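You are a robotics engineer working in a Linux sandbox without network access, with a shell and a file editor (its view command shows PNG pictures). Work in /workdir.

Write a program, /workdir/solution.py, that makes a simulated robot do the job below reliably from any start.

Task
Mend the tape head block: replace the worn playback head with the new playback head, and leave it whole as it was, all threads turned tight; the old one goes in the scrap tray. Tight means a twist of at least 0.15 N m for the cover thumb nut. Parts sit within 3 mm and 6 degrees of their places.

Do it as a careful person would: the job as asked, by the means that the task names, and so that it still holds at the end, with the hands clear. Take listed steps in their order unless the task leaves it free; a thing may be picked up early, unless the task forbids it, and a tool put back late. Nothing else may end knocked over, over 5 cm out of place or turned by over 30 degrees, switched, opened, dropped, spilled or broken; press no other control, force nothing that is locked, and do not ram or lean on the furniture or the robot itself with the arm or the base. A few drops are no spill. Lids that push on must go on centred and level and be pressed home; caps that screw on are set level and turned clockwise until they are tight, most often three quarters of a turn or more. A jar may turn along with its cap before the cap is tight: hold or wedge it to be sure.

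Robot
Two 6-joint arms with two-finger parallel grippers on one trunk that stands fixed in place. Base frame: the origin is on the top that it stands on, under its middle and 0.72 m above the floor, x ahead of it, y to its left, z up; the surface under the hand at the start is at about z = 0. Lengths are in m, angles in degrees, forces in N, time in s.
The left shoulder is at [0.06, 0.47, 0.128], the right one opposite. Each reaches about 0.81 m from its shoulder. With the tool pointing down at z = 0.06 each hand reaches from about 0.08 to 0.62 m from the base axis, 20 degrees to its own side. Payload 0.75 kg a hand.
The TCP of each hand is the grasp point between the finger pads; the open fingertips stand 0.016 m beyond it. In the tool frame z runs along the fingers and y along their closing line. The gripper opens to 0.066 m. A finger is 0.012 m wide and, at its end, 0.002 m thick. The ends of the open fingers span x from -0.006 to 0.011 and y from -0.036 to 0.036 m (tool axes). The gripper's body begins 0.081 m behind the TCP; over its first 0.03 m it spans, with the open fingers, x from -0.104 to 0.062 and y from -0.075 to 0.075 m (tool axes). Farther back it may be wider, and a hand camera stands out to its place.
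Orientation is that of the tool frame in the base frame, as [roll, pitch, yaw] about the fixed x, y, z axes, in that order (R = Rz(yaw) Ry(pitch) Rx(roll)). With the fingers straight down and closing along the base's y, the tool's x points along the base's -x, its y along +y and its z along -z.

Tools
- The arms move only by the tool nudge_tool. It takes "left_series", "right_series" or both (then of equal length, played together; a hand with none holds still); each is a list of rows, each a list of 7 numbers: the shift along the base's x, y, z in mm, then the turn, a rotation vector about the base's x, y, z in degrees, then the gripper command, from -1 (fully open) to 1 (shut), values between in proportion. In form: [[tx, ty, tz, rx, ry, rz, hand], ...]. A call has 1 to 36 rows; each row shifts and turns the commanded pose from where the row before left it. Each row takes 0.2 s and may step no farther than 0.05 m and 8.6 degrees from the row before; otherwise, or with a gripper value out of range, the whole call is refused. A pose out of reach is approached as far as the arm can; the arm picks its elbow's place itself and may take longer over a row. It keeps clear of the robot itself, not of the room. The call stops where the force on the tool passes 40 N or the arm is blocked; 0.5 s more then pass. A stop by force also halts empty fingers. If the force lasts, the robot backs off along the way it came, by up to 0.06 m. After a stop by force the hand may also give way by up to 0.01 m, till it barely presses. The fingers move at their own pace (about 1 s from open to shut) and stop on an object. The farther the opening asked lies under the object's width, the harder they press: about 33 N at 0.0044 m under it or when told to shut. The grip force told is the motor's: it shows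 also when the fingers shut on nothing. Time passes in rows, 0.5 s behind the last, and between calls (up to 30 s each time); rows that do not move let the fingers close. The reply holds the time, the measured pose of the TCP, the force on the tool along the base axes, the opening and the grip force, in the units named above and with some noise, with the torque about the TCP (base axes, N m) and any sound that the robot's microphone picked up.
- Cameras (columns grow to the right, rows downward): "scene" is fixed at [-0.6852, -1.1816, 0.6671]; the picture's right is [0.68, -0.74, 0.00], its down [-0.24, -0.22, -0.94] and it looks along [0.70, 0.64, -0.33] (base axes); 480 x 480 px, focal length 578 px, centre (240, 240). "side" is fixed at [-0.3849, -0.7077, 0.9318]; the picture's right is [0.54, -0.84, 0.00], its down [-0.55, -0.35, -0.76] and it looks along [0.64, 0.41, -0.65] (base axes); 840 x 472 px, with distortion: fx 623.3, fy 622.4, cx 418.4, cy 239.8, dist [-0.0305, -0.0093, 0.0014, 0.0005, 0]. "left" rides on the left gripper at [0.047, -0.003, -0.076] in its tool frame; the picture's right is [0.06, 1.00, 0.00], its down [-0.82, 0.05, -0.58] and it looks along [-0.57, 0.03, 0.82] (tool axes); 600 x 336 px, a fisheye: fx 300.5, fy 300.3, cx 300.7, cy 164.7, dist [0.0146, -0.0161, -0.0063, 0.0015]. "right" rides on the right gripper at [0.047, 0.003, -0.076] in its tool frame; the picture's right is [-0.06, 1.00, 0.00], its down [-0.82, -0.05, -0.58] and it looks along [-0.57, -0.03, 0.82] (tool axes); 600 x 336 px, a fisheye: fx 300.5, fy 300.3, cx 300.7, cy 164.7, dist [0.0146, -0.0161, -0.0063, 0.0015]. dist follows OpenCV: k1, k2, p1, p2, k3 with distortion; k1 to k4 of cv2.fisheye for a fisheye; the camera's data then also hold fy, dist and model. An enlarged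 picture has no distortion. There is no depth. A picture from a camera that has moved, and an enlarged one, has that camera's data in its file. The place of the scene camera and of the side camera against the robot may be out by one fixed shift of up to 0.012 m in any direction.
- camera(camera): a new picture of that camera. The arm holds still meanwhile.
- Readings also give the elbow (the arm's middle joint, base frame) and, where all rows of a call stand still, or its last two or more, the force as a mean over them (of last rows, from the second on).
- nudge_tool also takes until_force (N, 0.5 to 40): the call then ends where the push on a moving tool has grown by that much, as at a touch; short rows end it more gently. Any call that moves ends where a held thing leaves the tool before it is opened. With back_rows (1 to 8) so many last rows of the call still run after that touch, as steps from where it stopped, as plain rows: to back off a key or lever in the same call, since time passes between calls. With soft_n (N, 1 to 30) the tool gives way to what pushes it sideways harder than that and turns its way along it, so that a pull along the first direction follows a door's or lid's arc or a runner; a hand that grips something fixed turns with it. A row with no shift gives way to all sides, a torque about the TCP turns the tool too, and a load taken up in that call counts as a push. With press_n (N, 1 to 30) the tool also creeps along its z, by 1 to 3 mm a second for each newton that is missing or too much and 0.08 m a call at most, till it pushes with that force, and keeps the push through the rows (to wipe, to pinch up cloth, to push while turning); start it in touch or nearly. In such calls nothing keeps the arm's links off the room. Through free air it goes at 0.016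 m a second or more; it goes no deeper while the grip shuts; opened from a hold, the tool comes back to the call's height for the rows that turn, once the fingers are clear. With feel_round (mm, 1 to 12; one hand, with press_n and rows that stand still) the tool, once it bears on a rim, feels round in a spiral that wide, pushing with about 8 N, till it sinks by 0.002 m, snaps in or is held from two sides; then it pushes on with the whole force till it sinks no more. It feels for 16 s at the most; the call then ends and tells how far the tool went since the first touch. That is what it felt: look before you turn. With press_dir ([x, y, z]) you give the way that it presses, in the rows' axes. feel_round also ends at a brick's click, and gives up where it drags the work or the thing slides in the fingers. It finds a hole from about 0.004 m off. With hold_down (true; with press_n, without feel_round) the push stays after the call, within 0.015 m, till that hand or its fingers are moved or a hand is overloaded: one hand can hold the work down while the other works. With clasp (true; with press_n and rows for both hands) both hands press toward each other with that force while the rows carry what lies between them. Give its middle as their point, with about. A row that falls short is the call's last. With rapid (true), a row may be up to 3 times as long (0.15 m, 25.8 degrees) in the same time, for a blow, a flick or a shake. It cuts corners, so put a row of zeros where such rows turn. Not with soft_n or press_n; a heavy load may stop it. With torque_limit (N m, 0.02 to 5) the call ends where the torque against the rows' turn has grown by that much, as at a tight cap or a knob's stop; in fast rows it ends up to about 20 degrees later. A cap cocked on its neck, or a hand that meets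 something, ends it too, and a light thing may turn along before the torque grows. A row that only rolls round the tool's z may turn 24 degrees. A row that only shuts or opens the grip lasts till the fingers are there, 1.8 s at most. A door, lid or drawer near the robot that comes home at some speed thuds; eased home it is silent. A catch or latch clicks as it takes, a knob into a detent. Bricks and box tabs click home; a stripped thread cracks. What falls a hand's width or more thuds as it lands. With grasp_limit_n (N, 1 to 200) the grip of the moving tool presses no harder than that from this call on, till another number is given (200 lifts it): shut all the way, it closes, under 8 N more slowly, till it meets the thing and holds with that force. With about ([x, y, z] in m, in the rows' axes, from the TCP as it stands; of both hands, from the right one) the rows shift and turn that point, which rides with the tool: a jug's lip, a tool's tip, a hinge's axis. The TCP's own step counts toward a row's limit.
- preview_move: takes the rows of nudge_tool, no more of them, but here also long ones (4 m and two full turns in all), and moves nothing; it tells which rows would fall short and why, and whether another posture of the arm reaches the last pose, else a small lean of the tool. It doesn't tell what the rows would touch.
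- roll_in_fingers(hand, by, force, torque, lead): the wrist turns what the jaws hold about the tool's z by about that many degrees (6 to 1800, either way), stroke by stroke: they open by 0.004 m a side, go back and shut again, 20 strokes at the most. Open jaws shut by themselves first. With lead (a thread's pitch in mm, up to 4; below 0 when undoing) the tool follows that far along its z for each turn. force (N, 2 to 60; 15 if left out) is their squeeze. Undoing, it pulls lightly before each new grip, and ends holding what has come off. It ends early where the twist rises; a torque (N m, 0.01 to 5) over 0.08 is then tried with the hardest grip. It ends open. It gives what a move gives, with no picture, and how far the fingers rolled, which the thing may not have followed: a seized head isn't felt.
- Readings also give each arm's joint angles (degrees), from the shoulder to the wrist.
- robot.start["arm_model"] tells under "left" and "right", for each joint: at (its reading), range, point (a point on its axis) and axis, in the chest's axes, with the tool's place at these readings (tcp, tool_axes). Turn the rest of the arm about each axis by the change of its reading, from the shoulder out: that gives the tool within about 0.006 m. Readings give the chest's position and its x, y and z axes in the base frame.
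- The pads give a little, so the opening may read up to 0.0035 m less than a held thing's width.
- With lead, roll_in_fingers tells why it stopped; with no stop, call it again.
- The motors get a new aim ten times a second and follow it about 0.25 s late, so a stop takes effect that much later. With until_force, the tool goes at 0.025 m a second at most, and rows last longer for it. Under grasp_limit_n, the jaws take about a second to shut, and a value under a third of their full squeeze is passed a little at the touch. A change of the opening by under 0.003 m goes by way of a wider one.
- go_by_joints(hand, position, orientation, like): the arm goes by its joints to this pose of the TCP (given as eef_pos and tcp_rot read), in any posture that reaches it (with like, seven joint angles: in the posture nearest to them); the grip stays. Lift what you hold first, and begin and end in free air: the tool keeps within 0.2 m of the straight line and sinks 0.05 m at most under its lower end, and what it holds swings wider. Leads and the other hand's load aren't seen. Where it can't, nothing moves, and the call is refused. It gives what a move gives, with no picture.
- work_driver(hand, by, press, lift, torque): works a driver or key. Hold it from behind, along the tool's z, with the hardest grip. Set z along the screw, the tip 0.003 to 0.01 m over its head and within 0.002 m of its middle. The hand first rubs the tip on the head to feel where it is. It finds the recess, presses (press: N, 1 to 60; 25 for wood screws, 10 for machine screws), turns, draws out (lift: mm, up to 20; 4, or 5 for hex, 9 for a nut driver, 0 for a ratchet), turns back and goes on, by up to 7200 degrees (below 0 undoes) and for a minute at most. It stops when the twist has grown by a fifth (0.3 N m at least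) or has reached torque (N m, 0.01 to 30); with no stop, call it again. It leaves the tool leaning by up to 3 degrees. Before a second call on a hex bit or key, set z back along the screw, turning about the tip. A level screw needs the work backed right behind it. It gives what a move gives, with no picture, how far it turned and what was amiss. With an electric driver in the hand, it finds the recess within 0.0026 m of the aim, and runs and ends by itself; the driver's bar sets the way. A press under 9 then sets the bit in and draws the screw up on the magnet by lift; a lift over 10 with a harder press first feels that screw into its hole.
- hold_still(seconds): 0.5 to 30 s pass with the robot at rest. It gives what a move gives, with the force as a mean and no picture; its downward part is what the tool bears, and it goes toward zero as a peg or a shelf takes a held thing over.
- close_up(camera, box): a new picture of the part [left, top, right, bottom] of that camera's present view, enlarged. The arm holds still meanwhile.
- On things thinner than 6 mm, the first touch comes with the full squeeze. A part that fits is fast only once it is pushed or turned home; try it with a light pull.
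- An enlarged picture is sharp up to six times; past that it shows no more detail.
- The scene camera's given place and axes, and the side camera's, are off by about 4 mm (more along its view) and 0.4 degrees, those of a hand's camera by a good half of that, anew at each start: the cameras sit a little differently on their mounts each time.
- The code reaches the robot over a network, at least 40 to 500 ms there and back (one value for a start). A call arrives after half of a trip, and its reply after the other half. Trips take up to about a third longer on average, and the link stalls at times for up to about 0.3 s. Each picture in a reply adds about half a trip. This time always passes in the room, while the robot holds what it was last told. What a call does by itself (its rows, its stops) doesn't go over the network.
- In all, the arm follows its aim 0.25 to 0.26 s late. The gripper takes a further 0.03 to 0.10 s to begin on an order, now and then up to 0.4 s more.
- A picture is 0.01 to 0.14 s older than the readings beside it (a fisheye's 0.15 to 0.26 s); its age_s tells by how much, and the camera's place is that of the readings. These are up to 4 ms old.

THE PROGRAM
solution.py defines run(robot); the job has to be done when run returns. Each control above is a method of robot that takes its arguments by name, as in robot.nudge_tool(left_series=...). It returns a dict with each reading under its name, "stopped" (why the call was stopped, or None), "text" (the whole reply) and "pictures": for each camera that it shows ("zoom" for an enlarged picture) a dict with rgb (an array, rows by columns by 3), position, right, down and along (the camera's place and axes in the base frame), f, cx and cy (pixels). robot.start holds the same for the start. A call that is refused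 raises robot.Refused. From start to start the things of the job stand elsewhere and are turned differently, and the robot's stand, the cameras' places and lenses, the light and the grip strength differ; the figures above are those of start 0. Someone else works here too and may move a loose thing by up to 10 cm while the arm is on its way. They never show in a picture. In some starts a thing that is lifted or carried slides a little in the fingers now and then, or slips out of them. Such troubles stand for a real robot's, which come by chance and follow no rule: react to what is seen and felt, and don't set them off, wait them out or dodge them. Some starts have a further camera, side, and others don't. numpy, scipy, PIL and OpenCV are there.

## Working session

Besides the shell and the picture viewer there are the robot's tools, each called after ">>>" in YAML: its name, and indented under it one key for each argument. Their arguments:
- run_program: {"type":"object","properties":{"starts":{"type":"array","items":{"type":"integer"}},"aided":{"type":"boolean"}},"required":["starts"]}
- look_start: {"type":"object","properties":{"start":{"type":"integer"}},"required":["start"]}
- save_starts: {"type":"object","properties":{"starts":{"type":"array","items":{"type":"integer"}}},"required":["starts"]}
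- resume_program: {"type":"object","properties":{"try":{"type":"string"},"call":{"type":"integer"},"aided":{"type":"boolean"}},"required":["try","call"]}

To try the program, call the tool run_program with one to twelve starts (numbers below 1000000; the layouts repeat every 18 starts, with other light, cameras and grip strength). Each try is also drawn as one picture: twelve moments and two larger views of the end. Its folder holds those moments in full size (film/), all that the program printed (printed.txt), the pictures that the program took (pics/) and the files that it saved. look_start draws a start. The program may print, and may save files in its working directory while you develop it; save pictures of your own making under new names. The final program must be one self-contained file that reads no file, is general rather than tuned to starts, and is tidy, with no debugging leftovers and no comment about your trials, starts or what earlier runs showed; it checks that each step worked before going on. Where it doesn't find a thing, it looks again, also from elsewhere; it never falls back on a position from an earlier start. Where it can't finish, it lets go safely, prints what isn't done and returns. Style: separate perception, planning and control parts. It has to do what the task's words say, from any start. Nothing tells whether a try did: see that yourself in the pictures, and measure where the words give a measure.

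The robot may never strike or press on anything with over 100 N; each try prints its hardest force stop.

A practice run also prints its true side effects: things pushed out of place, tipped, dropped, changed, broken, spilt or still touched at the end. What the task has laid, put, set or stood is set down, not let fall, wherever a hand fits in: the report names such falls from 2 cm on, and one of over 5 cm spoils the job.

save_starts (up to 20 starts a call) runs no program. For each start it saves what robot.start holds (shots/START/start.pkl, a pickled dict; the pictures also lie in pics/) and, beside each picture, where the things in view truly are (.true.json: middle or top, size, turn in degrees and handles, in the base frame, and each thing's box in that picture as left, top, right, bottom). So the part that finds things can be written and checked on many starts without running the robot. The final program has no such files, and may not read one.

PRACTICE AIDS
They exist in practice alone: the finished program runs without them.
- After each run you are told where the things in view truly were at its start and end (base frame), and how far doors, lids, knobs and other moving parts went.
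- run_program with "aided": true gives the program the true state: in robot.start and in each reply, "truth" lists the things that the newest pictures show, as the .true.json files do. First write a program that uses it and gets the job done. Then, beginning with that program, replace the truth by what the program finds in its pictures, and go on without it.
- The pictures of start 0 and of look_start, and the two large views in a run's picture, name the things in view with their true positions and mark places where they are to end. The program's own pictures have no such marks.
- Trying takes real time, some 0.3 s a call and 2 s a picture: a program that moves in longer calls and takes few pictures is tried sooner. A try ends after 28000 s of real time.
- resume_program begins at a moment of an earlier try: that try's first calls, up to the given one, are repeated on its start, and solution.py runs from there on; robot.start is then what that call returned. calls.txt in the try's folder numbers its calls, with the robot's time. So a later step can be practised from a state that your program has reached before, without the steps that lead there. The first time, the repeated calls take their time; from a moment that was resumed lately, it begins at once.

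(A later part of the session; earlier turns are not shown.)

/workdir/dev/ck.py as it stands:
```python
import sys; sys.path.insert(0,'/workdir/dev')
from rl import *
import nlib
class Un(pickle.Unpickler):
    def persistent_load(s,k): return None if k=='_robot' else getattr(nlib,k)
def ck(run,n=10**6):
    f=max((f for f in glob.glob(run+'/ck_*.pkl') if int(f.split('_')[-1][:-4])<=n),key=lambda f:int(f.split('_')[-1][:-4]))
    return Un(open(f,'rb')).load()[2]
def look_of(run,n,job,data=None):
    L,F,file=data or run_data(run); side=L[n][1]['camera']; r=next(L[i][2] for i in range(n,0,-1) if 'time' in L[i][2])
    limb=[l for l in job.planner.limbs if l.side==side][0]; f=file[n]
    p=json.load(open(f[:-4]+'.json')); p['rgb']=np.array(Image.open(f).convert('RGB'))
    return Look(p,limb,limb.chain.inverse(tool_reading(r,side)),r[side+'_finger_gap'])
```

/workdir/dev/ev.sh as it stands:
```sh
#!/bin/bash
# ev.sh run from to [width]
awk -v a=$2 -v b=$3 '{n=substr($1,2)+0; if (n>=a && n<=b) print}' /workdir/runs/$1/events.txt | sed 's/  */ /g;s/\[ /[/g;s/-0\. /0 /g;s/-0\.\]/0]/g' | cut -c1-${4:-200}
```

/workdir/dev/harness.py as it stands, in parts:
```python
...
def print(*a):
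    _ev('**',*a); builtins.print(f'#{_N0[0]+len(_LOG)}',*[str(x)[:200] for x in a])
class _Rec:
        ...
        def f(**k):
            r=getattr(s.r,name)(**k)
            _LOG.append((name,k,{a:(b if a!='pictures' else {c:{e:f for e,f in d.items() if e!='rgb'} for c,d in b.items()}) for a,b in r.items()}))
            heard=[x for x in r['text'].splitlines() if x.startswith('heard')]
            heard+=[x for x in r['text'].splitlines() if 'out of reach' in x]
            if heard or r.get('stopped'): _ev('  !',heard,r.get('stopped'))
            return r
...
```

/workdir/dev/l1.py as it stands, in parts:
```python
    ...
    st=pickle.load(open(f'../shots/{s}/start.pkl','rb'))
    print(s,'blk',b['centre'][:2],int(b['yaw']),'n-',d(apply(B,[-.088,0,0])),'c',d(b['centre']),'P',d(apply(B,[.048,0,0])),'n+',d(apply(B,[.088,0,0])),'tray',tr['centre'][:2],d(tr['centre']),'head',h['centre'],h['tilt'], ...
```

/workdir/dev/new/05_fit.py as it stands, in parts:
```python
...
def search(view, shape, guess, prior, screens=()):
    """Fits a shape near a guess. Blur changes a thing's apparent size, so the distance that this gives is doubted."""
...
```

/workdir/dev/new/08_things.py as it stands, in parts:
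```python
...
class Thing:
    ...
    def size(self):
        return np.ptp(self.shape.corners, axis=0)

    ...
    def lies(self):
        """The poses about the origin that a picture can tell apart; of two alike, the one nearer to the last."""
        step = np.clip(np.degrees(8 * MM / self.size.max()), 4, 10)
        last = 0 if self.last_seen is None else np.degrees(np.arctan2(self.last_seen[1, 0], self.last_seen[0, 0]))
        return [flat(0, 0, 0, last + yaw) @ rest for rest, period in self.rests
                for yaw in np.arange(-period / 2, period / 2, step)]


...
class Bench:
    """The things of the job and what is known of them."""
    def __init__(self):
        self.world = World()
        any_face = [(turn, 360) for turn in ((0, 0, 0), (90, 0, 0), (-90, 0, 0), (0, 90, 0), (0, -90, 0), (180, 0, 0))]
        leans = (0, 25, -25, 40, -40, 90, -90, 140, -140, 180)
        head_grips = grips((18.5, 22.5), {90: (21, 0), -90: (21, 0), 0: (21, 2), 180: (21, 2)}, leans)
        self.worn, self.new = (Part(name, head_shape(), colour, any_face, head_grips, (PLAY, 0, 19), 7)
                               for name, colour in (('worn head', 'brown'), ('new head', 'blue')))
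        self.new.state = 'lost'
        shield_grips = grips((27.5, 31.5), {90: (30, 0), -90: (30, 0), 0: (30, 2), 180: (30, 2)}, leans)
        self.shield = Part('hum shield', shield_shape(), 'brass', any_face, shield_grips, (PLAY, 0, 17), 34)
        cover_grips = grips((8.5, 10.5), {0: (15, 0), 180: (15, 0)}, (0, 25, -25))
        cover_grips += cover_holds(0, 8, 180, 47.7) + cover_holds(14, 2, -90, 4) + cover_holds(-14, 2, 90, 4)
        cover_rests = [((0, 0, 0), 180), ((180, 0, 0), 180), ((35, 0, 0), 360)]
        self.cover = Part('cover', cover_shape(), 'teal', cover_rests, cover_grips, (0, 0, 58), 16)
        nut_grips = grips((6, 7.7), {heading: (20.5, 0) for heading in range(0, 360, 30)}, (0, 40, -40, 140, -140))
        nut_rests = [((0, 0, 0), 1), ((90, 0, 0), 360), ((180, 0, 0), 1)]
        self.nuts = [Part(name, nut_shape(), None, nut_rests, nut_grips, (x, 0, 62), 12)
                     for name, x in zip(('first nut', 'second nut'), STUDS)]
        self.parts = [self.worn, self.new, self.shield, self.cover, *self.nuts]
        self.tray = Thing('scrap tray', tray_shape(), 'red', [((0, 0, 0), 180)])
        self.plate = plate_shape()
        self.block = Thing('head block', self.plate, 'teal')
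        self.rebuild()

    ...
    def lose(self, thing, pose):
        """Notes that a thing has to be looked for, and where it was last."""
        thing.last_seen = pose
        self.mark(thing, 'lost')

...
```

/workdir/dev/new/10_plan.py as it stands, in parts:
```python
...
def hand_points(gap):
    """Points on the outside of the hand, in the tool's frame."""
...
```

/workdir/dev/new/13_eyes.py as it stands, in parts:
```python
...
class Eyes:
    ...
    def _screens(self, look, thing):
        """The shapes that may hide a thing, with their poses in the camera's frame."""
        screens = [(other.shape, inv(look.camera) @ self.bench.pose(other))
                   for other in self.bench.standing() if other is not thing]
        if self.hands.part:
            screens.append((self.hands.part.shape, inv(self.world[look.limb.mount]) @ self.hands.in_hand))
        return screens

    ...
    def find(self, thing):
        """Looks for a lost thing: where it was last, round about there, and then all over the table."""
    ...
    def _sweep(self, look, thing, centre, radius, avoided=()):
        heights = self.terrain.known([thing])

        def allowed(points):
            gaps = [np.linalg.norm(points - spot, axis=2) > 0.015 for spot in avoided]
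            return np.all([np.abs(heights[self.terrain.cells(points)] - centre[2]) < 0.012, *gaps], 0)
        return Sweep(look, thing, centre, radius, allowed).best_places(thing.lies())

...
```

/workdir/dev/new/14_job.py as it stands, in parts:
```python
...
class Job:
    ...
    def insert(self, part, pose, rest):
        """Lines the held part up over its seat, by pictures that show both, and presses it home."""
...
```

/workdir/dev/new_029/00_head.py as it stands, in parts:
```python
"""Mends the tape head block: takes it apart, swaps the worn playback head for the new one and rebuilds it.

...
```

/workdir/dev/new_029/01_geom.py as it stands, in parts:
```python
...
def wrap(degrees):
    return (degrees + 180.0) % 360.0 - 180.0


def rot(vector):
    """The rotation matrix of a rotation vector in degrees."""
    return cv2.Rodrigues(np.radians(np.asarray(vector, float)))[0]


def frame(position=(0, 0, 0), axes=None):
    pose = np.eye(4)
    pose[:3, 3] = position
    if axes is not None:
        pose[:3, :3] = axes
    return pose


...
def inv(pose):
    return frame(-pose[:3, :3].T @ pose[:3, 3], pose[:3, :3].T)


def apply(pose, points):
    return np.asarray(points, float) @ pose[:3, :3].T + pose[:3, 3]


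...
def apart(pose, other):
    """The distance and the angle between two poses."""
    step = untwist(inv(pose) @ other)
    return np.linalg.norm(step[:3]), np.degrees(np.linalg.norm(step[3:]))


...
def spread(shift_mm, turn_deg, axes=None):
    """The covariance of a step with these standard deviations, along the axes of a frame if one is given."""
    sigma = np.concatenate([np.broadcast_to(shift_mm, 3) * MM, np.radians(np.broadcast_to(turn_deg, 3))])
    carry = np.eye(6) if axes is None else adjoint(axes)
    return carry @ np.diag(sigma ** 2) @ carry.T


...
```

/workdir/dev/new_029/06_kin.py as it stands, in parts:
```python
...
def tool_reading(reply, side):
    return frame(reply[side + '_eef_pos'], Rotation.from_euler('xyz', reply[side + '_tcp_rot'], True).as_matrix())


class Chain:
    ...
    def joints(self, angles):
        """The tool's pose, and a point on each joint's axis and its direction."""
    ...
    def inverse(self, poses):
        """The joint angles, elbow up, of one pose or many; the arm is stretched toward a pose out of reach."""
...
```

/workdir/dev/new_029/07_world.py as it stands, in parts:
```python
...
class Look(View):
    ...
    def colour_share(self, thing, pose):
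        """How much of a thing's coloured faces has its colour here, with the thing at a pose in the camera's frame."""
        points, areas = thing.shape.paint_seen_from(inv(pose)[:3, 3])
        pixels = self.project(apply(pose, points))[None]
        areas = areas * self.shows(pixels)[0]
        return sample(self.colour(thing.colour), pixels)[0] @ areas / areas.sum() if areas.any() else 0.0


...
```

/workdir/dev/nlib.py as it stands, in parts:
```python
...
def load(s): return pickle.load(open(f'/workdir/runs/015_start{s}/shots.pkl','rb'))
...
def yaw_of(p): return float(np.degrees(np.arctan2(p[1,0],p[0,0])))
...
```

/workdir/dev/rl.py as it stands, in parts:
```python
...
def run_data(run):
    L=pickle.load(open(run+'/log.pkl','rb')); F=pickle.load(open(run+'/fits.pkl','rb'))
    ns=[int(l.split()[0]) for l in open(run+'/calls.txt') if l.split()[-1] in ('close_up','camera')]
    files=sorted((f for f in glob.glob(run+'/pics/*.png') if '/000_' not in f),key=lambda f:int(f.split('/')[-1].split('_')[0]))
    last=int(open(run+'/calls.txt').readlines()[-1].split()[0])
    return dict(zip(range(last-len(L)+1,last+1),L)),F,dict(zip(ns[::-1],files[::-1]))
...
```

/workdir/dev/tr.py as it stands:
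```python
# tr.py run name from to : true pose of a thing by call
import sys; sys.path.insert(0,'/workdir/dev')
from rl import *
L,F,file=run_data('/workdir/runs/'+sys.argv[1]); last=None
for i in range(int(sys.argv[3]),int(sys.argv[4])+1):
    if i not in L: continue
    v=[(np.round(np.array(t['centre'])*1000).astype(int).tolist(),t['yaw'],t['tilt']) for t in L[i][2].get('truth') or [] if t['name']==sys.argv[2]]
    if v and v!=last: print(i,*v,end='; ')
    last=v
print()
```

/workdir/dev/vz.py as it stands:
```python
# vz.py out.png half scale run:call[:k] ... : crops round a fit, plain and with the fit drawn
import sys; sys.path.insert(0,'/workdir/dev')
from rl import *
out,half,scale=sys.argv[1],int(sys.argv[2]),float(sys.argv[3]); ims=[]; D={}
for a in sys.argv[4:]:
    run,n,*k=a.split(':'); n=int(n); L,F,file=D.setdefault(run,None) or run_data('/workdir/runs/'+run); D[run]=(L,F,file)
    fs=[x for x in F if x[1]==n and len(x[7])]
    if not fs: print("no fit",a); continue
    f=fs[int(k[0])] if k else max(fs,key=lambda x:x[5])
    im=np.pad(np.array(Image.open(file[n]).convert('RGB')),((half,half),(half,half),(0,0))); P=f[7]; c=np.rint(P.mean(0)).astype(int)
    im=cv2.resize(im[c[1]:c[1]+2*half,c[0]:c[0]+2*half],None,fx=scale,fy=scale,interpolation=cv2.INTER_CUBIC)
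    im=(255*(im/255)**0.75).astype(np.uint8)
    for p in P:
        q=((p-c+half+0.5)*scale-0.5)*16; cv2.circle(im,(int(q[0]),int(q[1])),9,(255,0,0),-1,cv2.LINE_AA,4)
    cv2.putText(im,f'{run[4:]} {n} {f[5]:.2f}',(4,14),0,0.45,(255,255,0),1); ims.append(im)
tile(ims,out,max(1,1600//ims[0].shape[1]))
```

View /tmp/a.png

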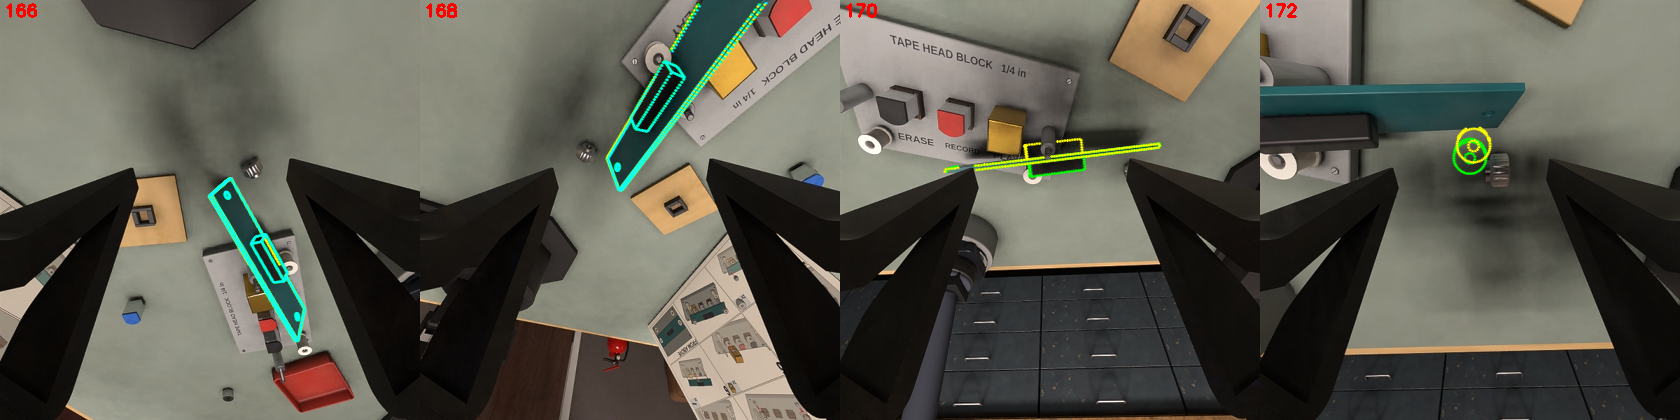

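```bash
cd /workdir; cat dev/nlib.py dev/rl.py | head -40; cat > /tmp/t5.py <<'P'
import sys; sys.path.insert(0,'/workdir/dev')
from ck import *
import re
job=ck('/workdir/runs/031_start209'); limbs={l.side:l for l in job.planner.limbs}
def meas(limb,T,gap):
    c=limb.chain; q=c.inverse(T); _,pts,_=c.joints(q); P=apply(T,hand_points(gap))
    sh=np.linalg.norm(P[:,:2]-c.shoulder[:2],axis=1); i=sh.argmin()
    a,b=pts[1],pts[2]; t=np.clip((P-a)@(b-a)/((b-a)@(b-a)),0,1); up=np.linalg.norm(P-a-t[:,None]*(b-a),axis=1).min()
    tr=np.linalg.norm(P[:,:2],axis=1).min()
    return f"q{q.round()} sh{sh.min()*1000:.0f}@z{P[i,2]*1000:.0f} upper{up*1000:.0f} trunk{tr*1000:.0f}",sh.min(),up,tr
ok=[]
for run in sorted(glob.glob('/workdir/runs/0[23]*')):
    try: L=pickle.load(open(run+'/log.pkl','rb'))
    except Exception: continue
    for i,(n,k,r) in enumerate(L):
        if n!='nudge_tool': continue
        side='left' if 'left_series' in k else 'right'; T=tool_reading(r,side)
        bad=[x for x in r['text'].splitlines() if "robot's body" in x or 'own' in x.split()]
        s=meas(limbs[side],T,r[side+'_finger_gap'])
        if bad: print(run[14:],i+1,len(k[side+'_series']),s[0],re.findall(r'rows? [\d, -]+|short by [\d.]+|blocked',bad[0])[:3])
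        else: ok.append(s[1:]+(s[0],))
for k in range(3): print([x[3] for x in sorted(ok,key=lambda x:x[k])[:40:8]])
P
python /tmp/t5.py | tail -40; python dev/vz.py /tmp/b.png 70 2.2 031_start209:346:0 031_start209:350:0 031_start209:353:0 031_start209:355:0 031_start209:358
```

```text
import json, glob, pickle, os, sys, time
from PIL import Image
_here=os.path.dirname(os.path.abspath(__file__))
for _n in sorted(glob.glob(_here+'/new/*.py')):
    exec(compile(open(_n).read(), _n,'exec'))
np.set_printoptions(precision=2, suppress=True, linewidth=200)
STARTS=[0,1,3,7,8,9,10,11,13,15,16,17]
def load(s): return pickle.load(open(f'/workdir/runs/015_start{s}/shots.pkl','rb'))
def truths(D):
    T={}
    for sh in [D['start']]+D['shots']:
        for t in sh['truth'] or []: T.setdefault(t['name'],t)
    return T
def yaw_of(p): return float(np.degrees(np.arctan2(p[1,0],p[0,0])))
def rgb_of(v): return np.clip(v.tone**2-8,0,255).astype(np.uint8)
def draw(view, items, scale=1.5, img=None):
    im=cv2.resize(rgb_of(view) if img is None else img,None,fx=scale,fy=scale,interpolation=cv2.INTER_CUBIC)
    for it in items:
        shape,pose,col=it[:3]
        t=Trace(view,shape,pose,it[3] if len(it)>3 else ())
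        for p in t.pixels:
            q=((p+0.5)*scale-0.5)*16
            cv2.circle(im,(int(q[0]),int(q[1])),10,col,-1,cv2.LINE_AA,4)
    return im
def tile(ims,out,cols=3):
    H=max(i.shape[0] for i in ims);W=max(i.shape[1] for i in ims)
    rows=(len(ims)+cols-1)//cols; M=np.zeros((H*rows,W*cols,3),np.uint8)
    for k,i in enumerate(ims): M[(k//cols)*H:(k//cols)*H+i.shape[0],(k%cols)*W:(k%cols)*W+i.shape[1]]=i
    Image.fromarray(M).save(out)
def looks_of(D):
    w=World(); L={h:Limb(h,D['start'],w) for h in ('left','right')}
    out=[]
    for sh in D['shots']:
        q=sh['angles']*([-1,1,1,-1,1,-1] if sh['side']=='left' else 1)
        k=Look(sh['pic'],L[sh['side']],q,sh['gap']); k.tag=sh['tag']; out.append(k)
    return w,L,out
import sys; sys.path.insert(0,'/workdir/dev')
from nlib import *
def run_data(run):
    L=pickle.load(open(run+'/log.pkl','rb')); F=pickle.load(open(run+'/fits.pkl','rb'))
020_start3 331 6 q[104. -15. 159. -60.  59. 144.] sh93@z110 upper94 trunk246 ['row 1 ', 'row 1', 'short by 0.006']
024_start11 232 6 q[144.  -8. 152. -52.  67. 148.] sh108@z127 upper108 trunk234 ['row 1 ', 'row 1', 'short by 0.006']
027_start10 44 17 q[-20. -22. 140.   4.  86.  -0.] sh100@z205 upper113 trunk490 ['row 14 ', 'row 14', 'short by 0.014']
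027_start10 50 24 q[  0. -25. 143.  -4.  85. -17.] sh87@z199 upper95 trunk446 ['row 21 ', 'row 21', 'short by 0.011']
027_start10 59 16 q[ 16. -25. 142.   2.  83.  -7.] sh94@z198 upper108 trunk487 ['row 13 ', 'row 13', 'short by 0.011']
027_start11 220 6 q[144.  -7. 152. -53.  67. 148.] sh109@z126 upper109 trunk233 ['row 1 ', 'row 1', 'short by 0.005']
029_start103 46 36 q[   3.  -13.  138.   11.   83. -126.] sh112@z193 upper114 trunk403 ['row 32 ', 'row 32', 'short by 0.003']
029_start103 220 6 q[ 37. -30. 156.  -5.  52.  -7.] sh83@z149 upper84 trunk348 ['row 4 ', 'row 4', 'short by 0.005']
029_start119 232 6 q[144.  -7. 152. -53.  68. 149.] sh110@z125 upper110 trunk233 ['row 1 ', 'row 1', 'short by 0.008']
030_start101 249 6 q[143.  -7. 152. -54.  67. 149.] sh109@z125 upper109 trunk232 ['row 1 ', 'row 1', 'short by 0.006']
030_start116 944 17 q[-32. -19. 139.   4.  85.  11.] sh109@z199 upper116 trunk359 ['row 14 ', 'row 14', 'short by 0.02']
031_start209 342 14 q[  4. -23. 144.  -6.  74. -95.] sh93@z175 upper100 trunk418 ['row 6 ', 'row 6', 'short by 0.005']
031_start209 356 20 q[ 66. -17. 151. -40.  71. -43.] sh95@z135 upper95 trunk280 ['row 18 ', 'row 18', 'short by 0.012']
031_start209 359 6 q[ 66. -17. 151. -40.  70. -43.] sh95@z133 upper95 trunk281 ['row 1 ', 'row 1', 'short by 0.012']
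031_start209 363 5 q[ 70. -19. 149. -38.  75. -43.] sh94@z147 upper95 trunk268 ['row 3 ', 'blocked']
031_start209 367 6 q[ 69. -18. 151. -40.  72. -41.] sh92@z135 upper92 trunk273 ['row 4 ', 'row 4', 'short by 0.015']
031_start209 370 7 q[ 69. -18. 151. -40.  71. -41.] sh93@z134 upper93 trunk272 ['row 1 ', 'row 1', 'short by 0.011']
031_start209 374 5 q[ 70. -20. 150. -39.  75. -43.] sh92@z147 upper94 trunk269 ['row 4 ', 'blocked']
031_start209 378 6 q[ 70. -18. 151. -40.  72. -41.] sh92@z136 upper92 trunk273 ['row 4 ', 'row 4', 'short by 0.016']
031_start209 381 7 q[ 69. -18. 151. -40.  71. -41.] sh93@z135 upper93 trunk273 ['row 1 ', 'row 1', 'short by 0.011']
031_start209 385 5 q[ 72. -20. 149. -38.  76. -42.] sh91@z150 upper93 trunk265 ['row 3 ', 'blocked']
031_start211 48 36 q[   3.  -13.  138.   12.   83. -128.] sh112@z193 upper114 trunk404 ['row 32 ', 'row 32', 'short by 0.003']
031_start211 237 6 q[ 37. -29. 156.  -5.  51.  -7.] sh85@z146 upper86 trunk348 ['row 4 ', 'row 4', 'short by 0.004']
['q[-112.  -40.  125.    5.   96. -112.] sh72@z305 upper140 trunk537', 'q[123. -22. 153. -45.  77. 141.] sh80@z164 upper83 trunk244', 'q[114. -20. 156. -51.  69. 141.] sh83@z146 upper85 trunk243', 'q[ 36. -32. 155.  -5.  55.  -8.] sh84@z160 upper84 trunk351', 'q[ 37. -33. 154.  -5.  57.  -7.] sh85@z165 upper86 trunk349']
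['q[123. -22. 153. -45.  77. 141.] sh80@z164 upper83 trunk244', 'q[114. -20. 156. -51.  69. 141.] sh83@z146 upper85 trunk243', 'q[ 37. -29. 157.  -5.  51.  -7.] sh84@z147 upper85 trunk349', 'q[ 37. -33. 154.  -5.  58.  -7.] sh85@z168 upper86 trunk348', 'q[ 37. -27. 157.  -5.  49.  -7.] sh87@z140 upper88 trunk348']
['q[ 86.  34.  30. -16. 125. 116.] sh386@z378 upper175 trunk44', 'q[ 83.  13. 100.  -3.  67. -14.] sh336@z169 upper247 trunk47', 'q[ 83.  13. 101.  -2.  66. -14.] sh336@z165 upper247 trunk48', 'q[-83.  22.  85.   3.  71.   7.] sh396@z203 upper246 trunk49', 'q[-80.  25.  75.  -0.  82. 136.] sh381@z206 upper245 trunk49']
```

View /tmp/b.png

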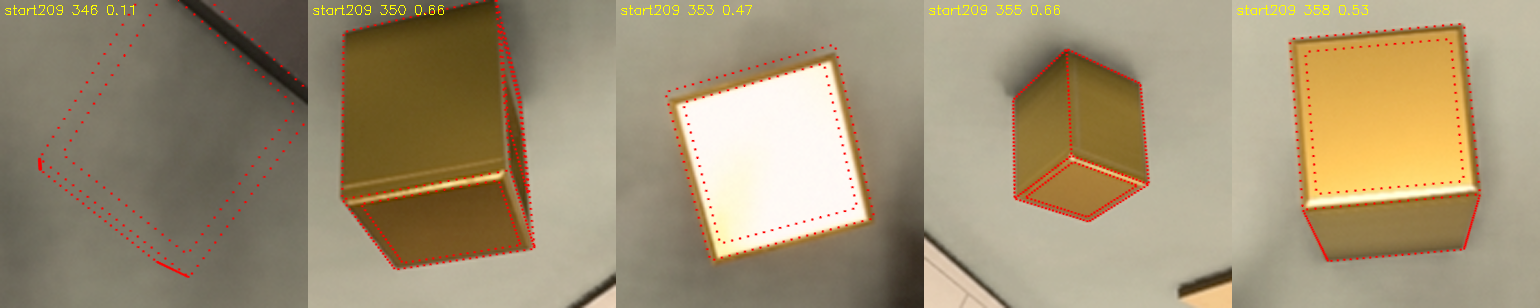

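```bash
cd /workdir; python dev/tr.py 031_start209 "hum shield" 190 360; python dev/vf.py runs/031_start209 /tmp/a.png 0.9 346:0 353:0 355:0
```

```text
190 ([190, -82, 37], -99.0, 0); 191 ([189, -83, 80], -99.0, 0); 192 ([189, -82, 80], -99.0, 0); 193 ([195, -371, 55], 120.0, 0); 195 ([194, -371, 27], 120.0, 0); 196 ([196, -370, 27], 120.0, 1); 197 ([196, -370, 25], 120.0, 0); 198 ([194, -371, 22], 120.0, 0); 199 ([196, -370, 20], 120.0, 0); 200 ([195, -370, 20], 120.0, 0); 201 ([196, -370, 20], 120.0, 0); 330 ([246, -437, 20], 132.0, 0); 
346 [(0, 406, np.float64(0.11))]
353 [(0, 406, np.float64(0.47)), (1, 406, np.float64(0.47)), (2, 406, np.float64(0.52)), (3, 406, np.float64(0.47)), (4, 406, np.float64(0.44)), (5, 406, np.float64(0.48))]
355 [(0, 406, np.float64(0.66)), (1, 406, np.float64(0.53)), (2, 406, np.float64(0.53)), (3, 406, np.float64(0.66)), (4, 406, np.float64(0.63))]
```

```bash
cd /workdir; grep -h "examine hum shield.*True" runs/0[23]*/events.txt /dev/null -H | sed 's/  */ /g' | cut -c1-150; cat > /tmp/t6.py <<'P'
import sys; sys.path.insert(0,'/workdir/dev')
from ck import *
import nlib
def rivals(run,ns,name,spot,ckn=None):
    run='/workdir/runs/'+run; D=run_data(run); job=ck(run,ckn or ns[0]); fresh=Bench(); b=job.bench
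    for a,c in zip(b.parts,fresh.parts): a.shape,a.rests,a.grips=c.shape,c.rests,c.grips
    thing=b.nuts[0] if name=='nut' else getattr(b,name); b.lose(thing,None); E=job.eyes; spot=np.array(spot)/1000
    looks=[look_of(run,n,job,D) for n in ns]; lies=thing.lies()
    sw=[E._sweep(l,thing,spot,0.025+0.45*thing.size.max()) for l in looks]; total=np.sum([s[0] for s in sw],0); R=[]
    for i in np.argsort(-total):
        if all(apart(lies[i],lies[o])[1]>40 for o in R) and len(R)<9: R.append(i)
    for i in R:
        F=[search(l,thing.shape,inv(l.camera)@s[1][i],spread((3,3,7),(3.5,3.5,4),frame(thing.middle,s[1][i][:3,:3].T)),E._screens(l,thing)) for l,s in zip(looks,sw)]
        print(lies[i][2,:3].round(),'yaw%4.0f'%yaw_of(lies[i]),'sweep %.0f'%(200*total[i]),' '.join(f'{f.support:.2f}/{f.length:.0f}' for f in F),'ev %.0f'%sum(f.evidence for f in F))
if __name__=='__main__': rivals('031_start209',[350,353,355],'shield',[244,-435,0])
P
python /tmp/t6.py
```

```text
runs/020_start3/events.txt:#328 t710 examine hum shield [ 239.2 -295.9 0. ] True [ 259.3 -293.6 15.6] yaw128 up-0.00 cpu5
runs/028_start6/events.txt:#261 t653 examine hum shield [ 120.1 -340.9 0. ] True [ 119.6 -339.9 38.8] yaw-60 up-1.00 cpu5
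runs/028_start6/events.txt:#289 t713 examine hum shield [ 265.3 -404.5 0. ] True [ 264.9 -425.7 15.6] yaw0 up-0.01 cpu6
runs/028_start6/events.txt:#317 t770 examine hum shield [ 265.7 -402.9 0. ] True [ 265.3 -402.9 0.3] yaw150 up1.00 cpu6
runs/029_start106/events.txt:#337 t868 examine hum shield [ 253.9 -309.4 0. ] True [ 252.9 -310.1 0.1] yaw-62 up1.00 cpu5
runs/030_start101/events.txt:#192 t565 examine hum shield [ 238.7 -588.7 0. ] True [ 241.4 -576.2 0.2] yaw-142 up1.00 cpu5
runs/030_start116/events.txt:#435 t1010 examine hum shield [ 265. -282.7 0. ] True [ 263.9 -282.4 -0.2] yaw-57 up1.00 cpu7
runs/030_start2/events.txt:#291 t732 examine hum shield [ 304. -144.3 0. ] True [ 303.6 -143.8 -0.2] yaw-81 up1.00 cpu5
runs/030_start3/events.txt:#448 t984 examine hum shield [ 126.4 -121.6 0. ] True [ 139.3 -135.1 15.8] yaw-167 up-0.00 cpu5
runs/030_start3/events.txt:#476 t1044 examine hum shield [ 120.8 -114.1 0. ] True [ 104.4 -123.4 15.8] yaw119 up0.01 cpu5
runs/030_start3/events.txt:#507 t1105 examine hum shield [ 192.4 -295.2 0. ] True [ 192.7 -296. -0.2] yaw120 up1.00 cpu6
runs/031_start209/events.txt:#355 t917 examine hum shield [ 244.2 -435. 0. ] True [ 244.5 -436.2 38.9] yaw-49 up-1.00 cpu6
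[ 0.  0. -1.] yaw -50 sweep 102 0.66/162 0.47/116 0.66/81 ev 89
[ 0.  0. -1.] yaw 130 sweep 96 0.70/130 0.47/116 0.53/105 ev 79
[ 0.  0. -1.] yaw-140 sweep 94 0.70/130 0.45/112 0.53/104 ev 76
[ 0.  0. -1.] yaw  40 sweep 92 0.55/173 0.47/116 0.66/81 ev 74
[0. 0. 1.] yaw 130 sweep 81 0.82/123 0.93/49 0.79/56 ev 110
[0. 0. 1.] yaw -50 sweep 76 0.84/91 0.93/49 0.62/80 ev 94
[0. 0. 1.] yaw  40 sweep 75 0.84/91 0.93/49 0.59/79 ev 92
[0. 0. 1.] yaw-140 sweep 72 0.62/135 0.93/49 0.79/56 ev 90
[-1.  0.  0.] yaw-140 sweep 59 0.53/156 0.66/52 0.47/55 ev 51
```

```bash
cd /workdir; cat > /tmp/t7.py <<'P'
import os; os.environ['OMP_NUM_THREADS']='1'; os.environ['OPENBLAS_NUM_THREADS']='1'
import sys; sys.path.insert(0,'/workdir/dev')
from ck import *
import nlib,re
from multiprocessing import Pool
cv2.setNumThreads(1)
TN={'new head':'playback head','worn head':'worn playback head','hum shield':'hum shield','first nut':'cover thumb nut','second nut':'cover thumb nut'}
def one(a):
    run,n,name,spot,res=a
    try:
        D=run_data(run); L,F,file=D; ns=[i for i in sorted(file) if i<=n][-3:]
        cks=sorted(int(f.split('_')[-1][:-4]) for f in glob.glob(run+'/ck_*.pkl'))
        job=ck(run,ns[0]); fresh=Bench(); b=job.bench
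        for x,c in zip(b.parts,fresh.parts): x.shape,x.rests,x.grips=c.shape,c.rests,c.grips
        thing=[p for p in b.parts if p.name==name][0]; b.lose(thing,None); E=job.eyes
        looks=[look_of(run,k,job,D) for k in ns]; lies=thing.lies(); spot=np.array(spot)/1000
        T=[t for k in ns for t in L[k][2].get('truth') or [] if t['name']==TN[name]]
        t=min(T,key=lambda t:np.linalg.norm(np.array(t['centre'])[:2]-res[:2]/1000)) if T else None
        c=np.append(res[:2]/1000 if t is None or np.linalg.norm(np.array(t['centre'])[:2]-res[:2]/1000)>0.03 else t['centre'][:2],spot[2])
        sw=[E._sweep(l,thing,c,0.025+0.45*thing.size.max()) for l in looks]; total=np.sum([s[0] for s in sw],0); R=[]; out=[]
        for i in np.argsort(-total):
            if all(apart(lies[i],lies[o])[1]>40 for o in R) and len(R)<10: R.append(i)
        for i in R:
            Fi=[search(l,thing.shape,inv(l.camera)@s[1][i],spread((3,3,7),(3.5,3.5,4),frame(thing.middle,s[1][i][:3,:3].T)),E._screens(l,thing)) for l,s in zip(looks,sw)]
            out.append((lies[i],total[i],[(f.support,f.length) for f in Fi],[l.colour_share(thing,f.pose) if thing.colour else 0 for l,f in zip(looks,Fi)],apply(sw[-1][1][i],thing.middle)))
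        return run[14:],ns,name,t and (t['centre'],t['yaw'],t['tilt']),out
    except Exception as e: return run[14:],n,name,'ERR '+repr(e),None
if __name__=='__main__':
    jobs=[]
    for run in sorted(glob.glob('/workdir/runs/02[89]_*')+glob.glob('/workdir/runs/03[01]_*')):
        for m in re.finditer(r'#(\d+) t\d+ +examine (\w+ \w+) \[([^\]]*)\] True \[([^\]]*)\]',open(run+'/events.txt').read()):
            if m[2] in TN: jobs.append((run,int(m[1]),m[2],[float(x) for x in m[3].split()],np.array([float(x) for x in m[4].split()])))
    print(len(jobs),os.cpu_count())
    with Pool(os.cpu_count()) as p: R=p.map(one,jobs,1)
    pickle.dump(R,open('/tmp/rivals.pkl','wb')); print([r[:4] for r in R if r[4] is None][:5])
P
time python /tmp/t7.py
```

```text
0 2
[]
real	0m0.944s
user	0m0.700s
sys	0m0.108s
```

```bash
cd /workdir; sed -i 's/\\\] True \\\[(\[^\\\]\]\*)\\\]/\\] True +\\[([^\\]]*)\\]/' /tmp/t7.py; grep -n "finditer" /tmp/t7.py; time python /tmp/t7.py
```

```text
31:        for m in re.finditer(r'#(\d+) t\d+ +examine (\w+ \w+) \[([^\]]*)\] True +\[([^\]]*)\]',open(run+'/events.txt').read()):
122 2
[]
real	7m0.210s
user	12m57.377s
sys	0m39.263s
```

```bash
cd /workdir; cat > /tmp/t8.py <<'P'
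import sys; sys.path.insert(0,'/workdir/dev')
from rl import *
R=pickle.load(open('/tmp/rivals.pkl','rb'))
def right(name,t,lie):
    tilt=np.degrees(np.arccos(np.clip(lie[2,2],-1,1)))
    if abs(tilt-t[2])>30: return False
    if 'nut' in name or t[2]>30: return True
    return abs(wrap(yaw_of(lie)-t[1]))<25
def ev(base,w,n,cut,show=False):
    bad=0; marg=[]
    for run,ns,name,t,out in R:
        if not out or not t or np.linalg.norm(np.array(t[0])[:2]-out[0][4][:2])>0.02: continue
        o=[x for x in out[:n] if x is out[0] or x[1]>cut*out[0][1]]
        sc=[sum((s-base)*l for s,l in x[2])+w*x[1] for x in o]; k=int(np.argmax(sc)); ok=[right(name,t,x[0]) for x in o]
        m=max([s for s,y in zip(sc,ok) if y],default=-99)-max([s for s,y in zip(sc,ok) if not y],default=-99); marg.append(m)
        if not ok[k]: bad+=1
        if show and m<6: print(run,ns,name,t,'m%.0f'%m,[(x[0][2,:3].round().astype(int).tolist(),round(yaw_of(x[0])),round(200*x[1]),round(s)) for s,x in sorted(zip(sc,o),key=lambda z:-z[0])[:3]])
    return bad,len(marg),np.sort(marg)[:12].round()
for a in ((0.35,200,4,.6),(0.35,200,8,.6),(0.45,200,8,.6),(0.45,100,8,.6),(0.5,100,8,.6),(0.5,50,8,.6),(0.55,100,8,.6),(0.6,100,8,.6),(0.5,100,8,.7)): print(a,ev(*a))
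ev(0.5,100,8,.6,True)
P
python /tmp/t8.py
```

```text
(0.35, 200, 4, 0.6) (2, 107, array([-300., -291.,    4.,    8.,   10.,   13.,   18.,   18.,   22.,   26.,   33.,   36.]))
(0.35, 200, 8, 0.6) (1, 107, array([-2.,  4.,  8., 10., 13., 13., 15., 18., 18., 22., 26., 31.]))
(0.45, 200, 8, 0.6) (0, 107, array([ 8.,  8., 10., 11., 11., 15., 16., 22., 24., 25., 26., 31.]))
(0.45, 100, 8, 0.6) (0, 107, array([ 8.,  9.,  9.,  9., 12., 16., 19., 21., 22., 23., 25., 30.]))
(0.5, 100, 8, 0.6) (0, 107, array([ 6.,  8.,  9., 10., 13., 16., 19., 20., 21., 25., 27., 30.]))
(0.5, 50, 8, 0.6) (0, 107, array([ 5.,  8.,  9., 10., 12., 15., 17., 19., 20., 25., 27., 30.]))
(0.55, 100, 8, 0.6) (0, 107, array([ 3.,  8.,  9., 11., 14., 16., 18., 20., 21., 27., 29., 31.]))
(0.6, 100, 8, 0.6) (1, 107, array([-1.,  8.,  8., 12., 15., 16., 18., 20., 21., 29., 31., 31.]))
(0.5, 100, 8, 0.7) (0, 107, array([ 6.,  8.,  9., 10., 13., 16., 19., 20., 21., 25., 27., 31.]))
```

```bash
cd /workdir; cat >> /tmp/t8.py <<'P'
import collections
S=collections.defaultdict(list)
for run,ns,name,t,out in R:
    if not out: continue
    x=max(out[:8],key=lambda x:sum((s-.45)*l for s,l in x[2])+150*x[1]); good=t and np.linalg.norm(np.array(t[0])[:2]-x[4][:2])<0.02
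    S[name.split()[-1],bool(good)].append((round(float(np.median([s for s,l in x[2]])),2),run[2:]+':%d'%ns[-1]))
for k,v in S.items(): print(k,len(v),sorted(v)[:7] if k[1] else sorted(v))
P
python /tmp/t8.py | tail -6; dev/ev.sh 031_start198 336 372 260 | grep -v swing; python dev/tr.py 031_start198 "head cover" 338 372
```

```text
('head', True) 91 [(0.43, '0_start10:52'), (0.48, '0_start2:341'), (0.48, '1_start214:49'), (0.5, '9_start106:49'), (0.52, '9_start119:262'), (0.53, '0_start116:348'), (0.56, '8_start4:246')]
('shield', True) 8 [(0.66, '0_start116:435'), (0.66, '8_start6:289'), (0.72, '0_start2:291'), (0.74, '9_start106:337'), (0.78, '8_start6:317'), (0.81, '0_start101:192'), (0.82, '1_start209:355')]
('nut', True) 9 [(0.44, '0_start3:765'), (0.51, '0_start3:640'), (0.56, '0_start3:628'), (0.68, '9_start119:398'), (0.69, '9_start100:326'), (0.71, '0_start3:107'), (0.73, '0_start2:613')]
('nut', False) 7 [(0.37, '0_start116:1006'), (0.38, '0_start116:824'), (0.42, '0_start116:848'), (0.43, '0_start116:836'), (0.46, '0_start116:860'), (0.55, '0_start3:892'), (0.92, '0_start14:150')]
('head', False) 4 [(0.57, '0_start6:253'), (0.67, '0_start3:337'), (0.72, '0_start3:313'), (0.72, '0_start3:370')]
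('shield', False) 3 [(0.77, '0_start3:448'), (0.77, '0_start3:476'), (0.79, '0_start3:507')]
#339 t847 settle 6 [-0.2 -0.2 -0.1] [-0.1 -0.2 -0.1]
#342 t852 descend 0 0.6,0.1,18.9 -0.5,0.5,17.3 -0.6,0.6,17.2 F [1, 8, 8]
#344 t855 descend 7 -0.6,0.6,17.2 -0.7,0.6,17.3 F [7, 5]
#345 t855 ! [] stopped in row 3 (right hand): it sank and bears again, or is held from two sides; the commanded pose is now the measured one
#346 t867 feel ['the right tool went since the first touch: [-0.0032, -0.001, -0.0078]']
#349 t872 descend 0 0.1,-0.1,9.5 -0.0,-0.1,9.4 0.0,-0.1,9.4 F [13, 4, 5]
#351 t875 descend 14 0.0,-0.1,9.3 -0.1,-0.1,9.4 F [7, 8]
#351 t875 ** Could not fit the cover yet: the cover sticks 0.009 m above its seat.
#352 t877 plan cover right final [141. -103. 58.] yaw-96 up1.00 grip z [0. 0. -1.] q [78. 11. 106. 0 65. -6.] cpu0.0
#354 t878 see held r True 0.28/111 0.52/112 0.72/111 [4. 0.1 23.7] yaw-0 up-1.00
#354 t878 see head block r True 0.79/77[0. 0.2 0.2][0. 0 0] [141.1 -103. 0 ] yaw-96 up1.00
#356 t881 see held r True 0.61/111[0.4 0.1 0.9][0.1 -0.5 -0.2] [4.2 0. 23.2] yaw-0 up-1.00
#356 t881 see head block r True 0.74/76[0. -0.2 0.3][0 0 0.] [141. -103. 0] yaw-96 up1.00
#361 t891 settle 5 [-0.1 0 -0.1] [0.1 -0.2 0.2]
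#365 t897 descend 0 -1.0,0.0,18.9 -0.8,0.2,15.5 -1.0,0.2,15.4 -1.6,0.2,15.4 F [6, 10, 5, -1]
#367 t900 descend 7 -1.6,0.3,15.3 -1.7,0.3,15.3 F [3, 0]
#368 t900 ! [] stopped in row 3 (right hand): it sank and bears again, or is held from two sides; the commanded pose is now the measured one
#369 t913 feel ['the right tool went since the first touch: [-0.0014, -0.0047, -0.0162]']
#371 t916 descend 0 0.0,0.0,-0.5 0.0,0.0,-0.6 F [12, 6]
338 ([139, -103, 85], -97.0, 1); 339 ([138, -103, 85], -97.0, 1); 340 ([138, -102, 83], -97.0, 0); 343 ([138, -102, 83], -97.0, 1); 345 ([135, -103, 75], -98.0, 5); 352 ([136, -103, 101], -98.0, 5); 353 ([139, -104, 96], -97.0, 7); 355 ([140, -101, 87], -97.0, 2); 357 ([139, -102, 86], -97.0, 2); 358 ([139, -103, 86], -97.0, 2); 359 ([139, -102, 86], -97.0, 2); 360 ([139, -102, 87], -97.0, 2); 361 ([138, -102, 86], -97.0, 2); 362 ([138, -102, 83], -97.0, 1); 366 ([139, -101, 83], -97.0, 1); 368 ([138, -104, 67], -97.0, 1); 372 ([138, -104, 67], -97.0, 0); 
```

```bash
cd /workdir; cat dev/vf.py | head -20; grep -h -B3 -A1 "descend 0 " runs/031_*/events.txt | grep -A0 "zzzz"; python - <<'P'
import sys; sys.path.insert(0,'/workdir/dev')
from rl import *
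import re
for run in sorted(glob.glob('/workdir/runs/02[89]_*')+glob.glob('/workdir/runs/031_*')):
    ev=open(run+'/events.txt').read(); i=ev.find('STEP fit the cover')
    if i<0: continue
    L,F,file=run_data(run); e=ev[i:ev.find('STEP',i+5)]
    m=re.search(r'#(\d+) t\d+ +settle (\d+)[^\n]*\n#\d+ t\d+ +descend 0 ',e)
    if not m: continue
    n=int(m[1]); c=None
    for k in range(n,n-8,-1):
        c=c or next((t for t in L[k][2].get('truth') or [] if t['name']=='head cover'),None)
    end=next(t for k in sorted(L)[::-1] for t in L[k][2].get('truth') or [] if t['name']=='head cover')
    d=rot((0,0,-end['yaw']))@(np.array(c['centre'])-end['centre'])*1000
    hd=re.findall(r'see held (\w) True (\S+/\d+)',e[:m.start()])[-1]; bl=re.findall(r'see head block \w True (\S+/\d+)',e[:m.start()])[-1]
    q=re.findall(r'q \[([^\]]*)\]',e[:m.start()])[-1].split()
    print(run[14:],n,d.round(1),c['yaw']-end['yaw'],hd,bl,'feel' if 'feel' in e else '',' '.join(q))
P
```

```text
# vf.py run_folder out.png [scale] n[:k[,k]][@l,t,r,b] ... : draws the fits made on the pictures of these calls
import sys,pickle,glob,cv2,numpy as np
from PIL import Image
run,out=sys.argv[1:3]; scale=float(sys.argv[3]); F=pickle.load(open(run+'/fits.pkl','rb')); ims=[]
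cols=[(0,255,0),(255,255,0),(0,255,255),(255,0,255),(255,128,0),(80,80,255)]
ns=[int(l.split()[0]) for l in open(run+'/calls.txt') if l.split()[-1] in ('close_up','camera')]
files=sorted((f for f in glob.glob(run+'/pics/*.png') if '/000_' not in f),key=lambda f:int(f.split('/')[-1].split('_')[0]))
if len(ns)!=len(files): print('calls',len(ns),'files',len(files))
file=dict(zip(ns[::-1],files[::-1]))
for a in sys.argv[4:]:
    box=None
    if '@' in a: a,b=a.split('@'); box=[int(x) for x in b.split(',')]
    n,*ks=a.split(':'); n=int(n)
    f=[file[n]]
    im=np.array(Image.open(f[0]).convert('RGB')); box=box or [0,0,im.shape[1],im.shape[0]]
    im=cv2.resize(im[box[1]:box[3],box[0]:box[2]],None,fx=scale,fy=scale,interpolation=cv2.INTER_CUBIC)
    fs=[x for x in F if x[1]==n]
    print(n,[(i,x[2],round(x[5],2)) for i,x in enumerate(fs)])
    if ks: fs=[fs[int(k)] for k in ks[0].split(',') if k]
    for i,x in enumerate(fs):
028_start12 315 [-0.7  0.7 18. ] 0.0 ('r', '0.80/112') 0.82/78 feel 68. 14. 100. 0. 66. 26.
028_start14 306 [ 0.  0. 17.] 0.0 ('r', '0.80/113') 0.85/81  79. -1. 120. 0. 60. -16.
028_start15 345 [-1.  -0.3 18. ] 0.0 ('r', '0.82/116') 0.86/79  72. 19. 92. 0. 68. -1.
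028_start2 338 [ 0.  0. 19.] -1.0 ('r', '0.78/113') 0.81/81  71. 10. 106. 0. 64. -35.
028_start35 286 [ 0.  0. 18.] -1.0 ('r', '0.74/114') 0.80/79  62. 38. 61. 0. 81. 89.
028_start4 328 [-1.2  0.8 18. ] 1.0 ('r', '0.75/111') 0.87/81  63. 16. 97. -0. 66. -14.
028_start5 294 [ 0.7  0.7 19. ] 1.0 ('r', '0.75/108') 0.74/75  71. 25. 83. 0. 72. -63.
028_start6 379 [-1.7 -1.1 18. ] 0.0 ('r', '0.77/113') 0.81/80 feel 76. 22. 88. -0. 70. 20.
029_start100 300 [ 1.1 -0.9 19. ] 0.0 ('l', '0.79/109') 0.75/74  -81. 23. 86. 0. 71. 13.
029_start103 312 [ 0.  0. 18.] 0.0 ('r', '0.78/112') 0.80/80 feel 71. 4. 114. -0. 62. 18.
029_start106 389 [-0.1 -1.  19. ] 0.0 ('l', '0.85/111') 0.81/78  -67. 32. 71. 0. 76. 19.
029_start108 321 [-2.  -0.2 18. ] 0.0 ('r', '0.74/111') 0.78/74 feel 78. 10. 106. 0. 64. -7.
029_start109 347 [ 0.3  2.2 19. ] 0.0 ('l', '0.84/113') 0.85/74  -57. 34. 69. 0. 78. -129.
029_start111 372 [ 0.  0. 20.] 0.0 ('r', '0.79/112') 0.78/76  59. 16. 97. -0. 67. -22.
029_start115 307 [-0.1 -1.4 19. ] 0.0 ('r', '0.78/113') 0.85/77  49. 19. 92. 0. 68. -89.
029_start117 350 [ 0.3 -1.4 18. ] 0.0 ('r', '0.84/111') 0.71/73 feel 60. 37. 62. -0. 80. 28.
029_start119 371 [ 1.   0.1 16. ] -1.0 ('l', '0.82/114') 0.86/79  -75. 37. 63. 0. 80. 24.
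029_start127 314 [-0.3  1.  18. ] 0.0 ('l', '0.80/114') 0.83/80  -57. 35. 66. 0. 79. 51.
031_start198 339 [-1.  -0.1 18. ] 0.0 ('r', '0.76/111') 0.73/73 feel 78. 10. 106. -0. 64. -6.
031_start199 301 [-1.  -0.3 18. ] 0.0 ('l', '0.83/112') 0.80/79 feel -57. 35. 68. -0. 78. 51.
031_start201 386 [ 0.  0. 20.] 0.0 ('r', '0.76/111') 0.80/74  59. 16. 98. -0. 66. -22.
031_start203 287 [ 0.7  0.7 18. ] 1.0 ('r', '0.69/110') 0.78/76  71. 25. 84. 0. 71. -64.
031_start205 303 [-0.7 -0.7 18. ] 0.0 ('r', '0.76/109') 0.84/69  49. 20. 92. 0. 68. -89.
031_start206 339 [-1.  1. 19.] 0.0 ('r', '0.85/112') 0.83/78  77. 14. 100. 0. 66. -14.
031_start207 336 [ 0.5  0.8 18. ] 0.0 ('r', '0.80/110') 0.72/76  60. 37. 63. -0. 79. 28.
031_start211 311 [-0.6  0.8 19. ] 0.0 ('r', '0.81/114') 0.80/80 feel 71. 5. 114. 0. 61. 18.
031_start214 359 [ 1.  -0.1 20. ] 0.0 ('l', '0.81/114') 0.84/80  -67. 32. 72. -0. 75. 19.
031_start215 296 [ 0.  0. 18.] 0.0 ('r', '0.81/107') 0.86/75  62. 38. 61. -0. 81. 89.
```

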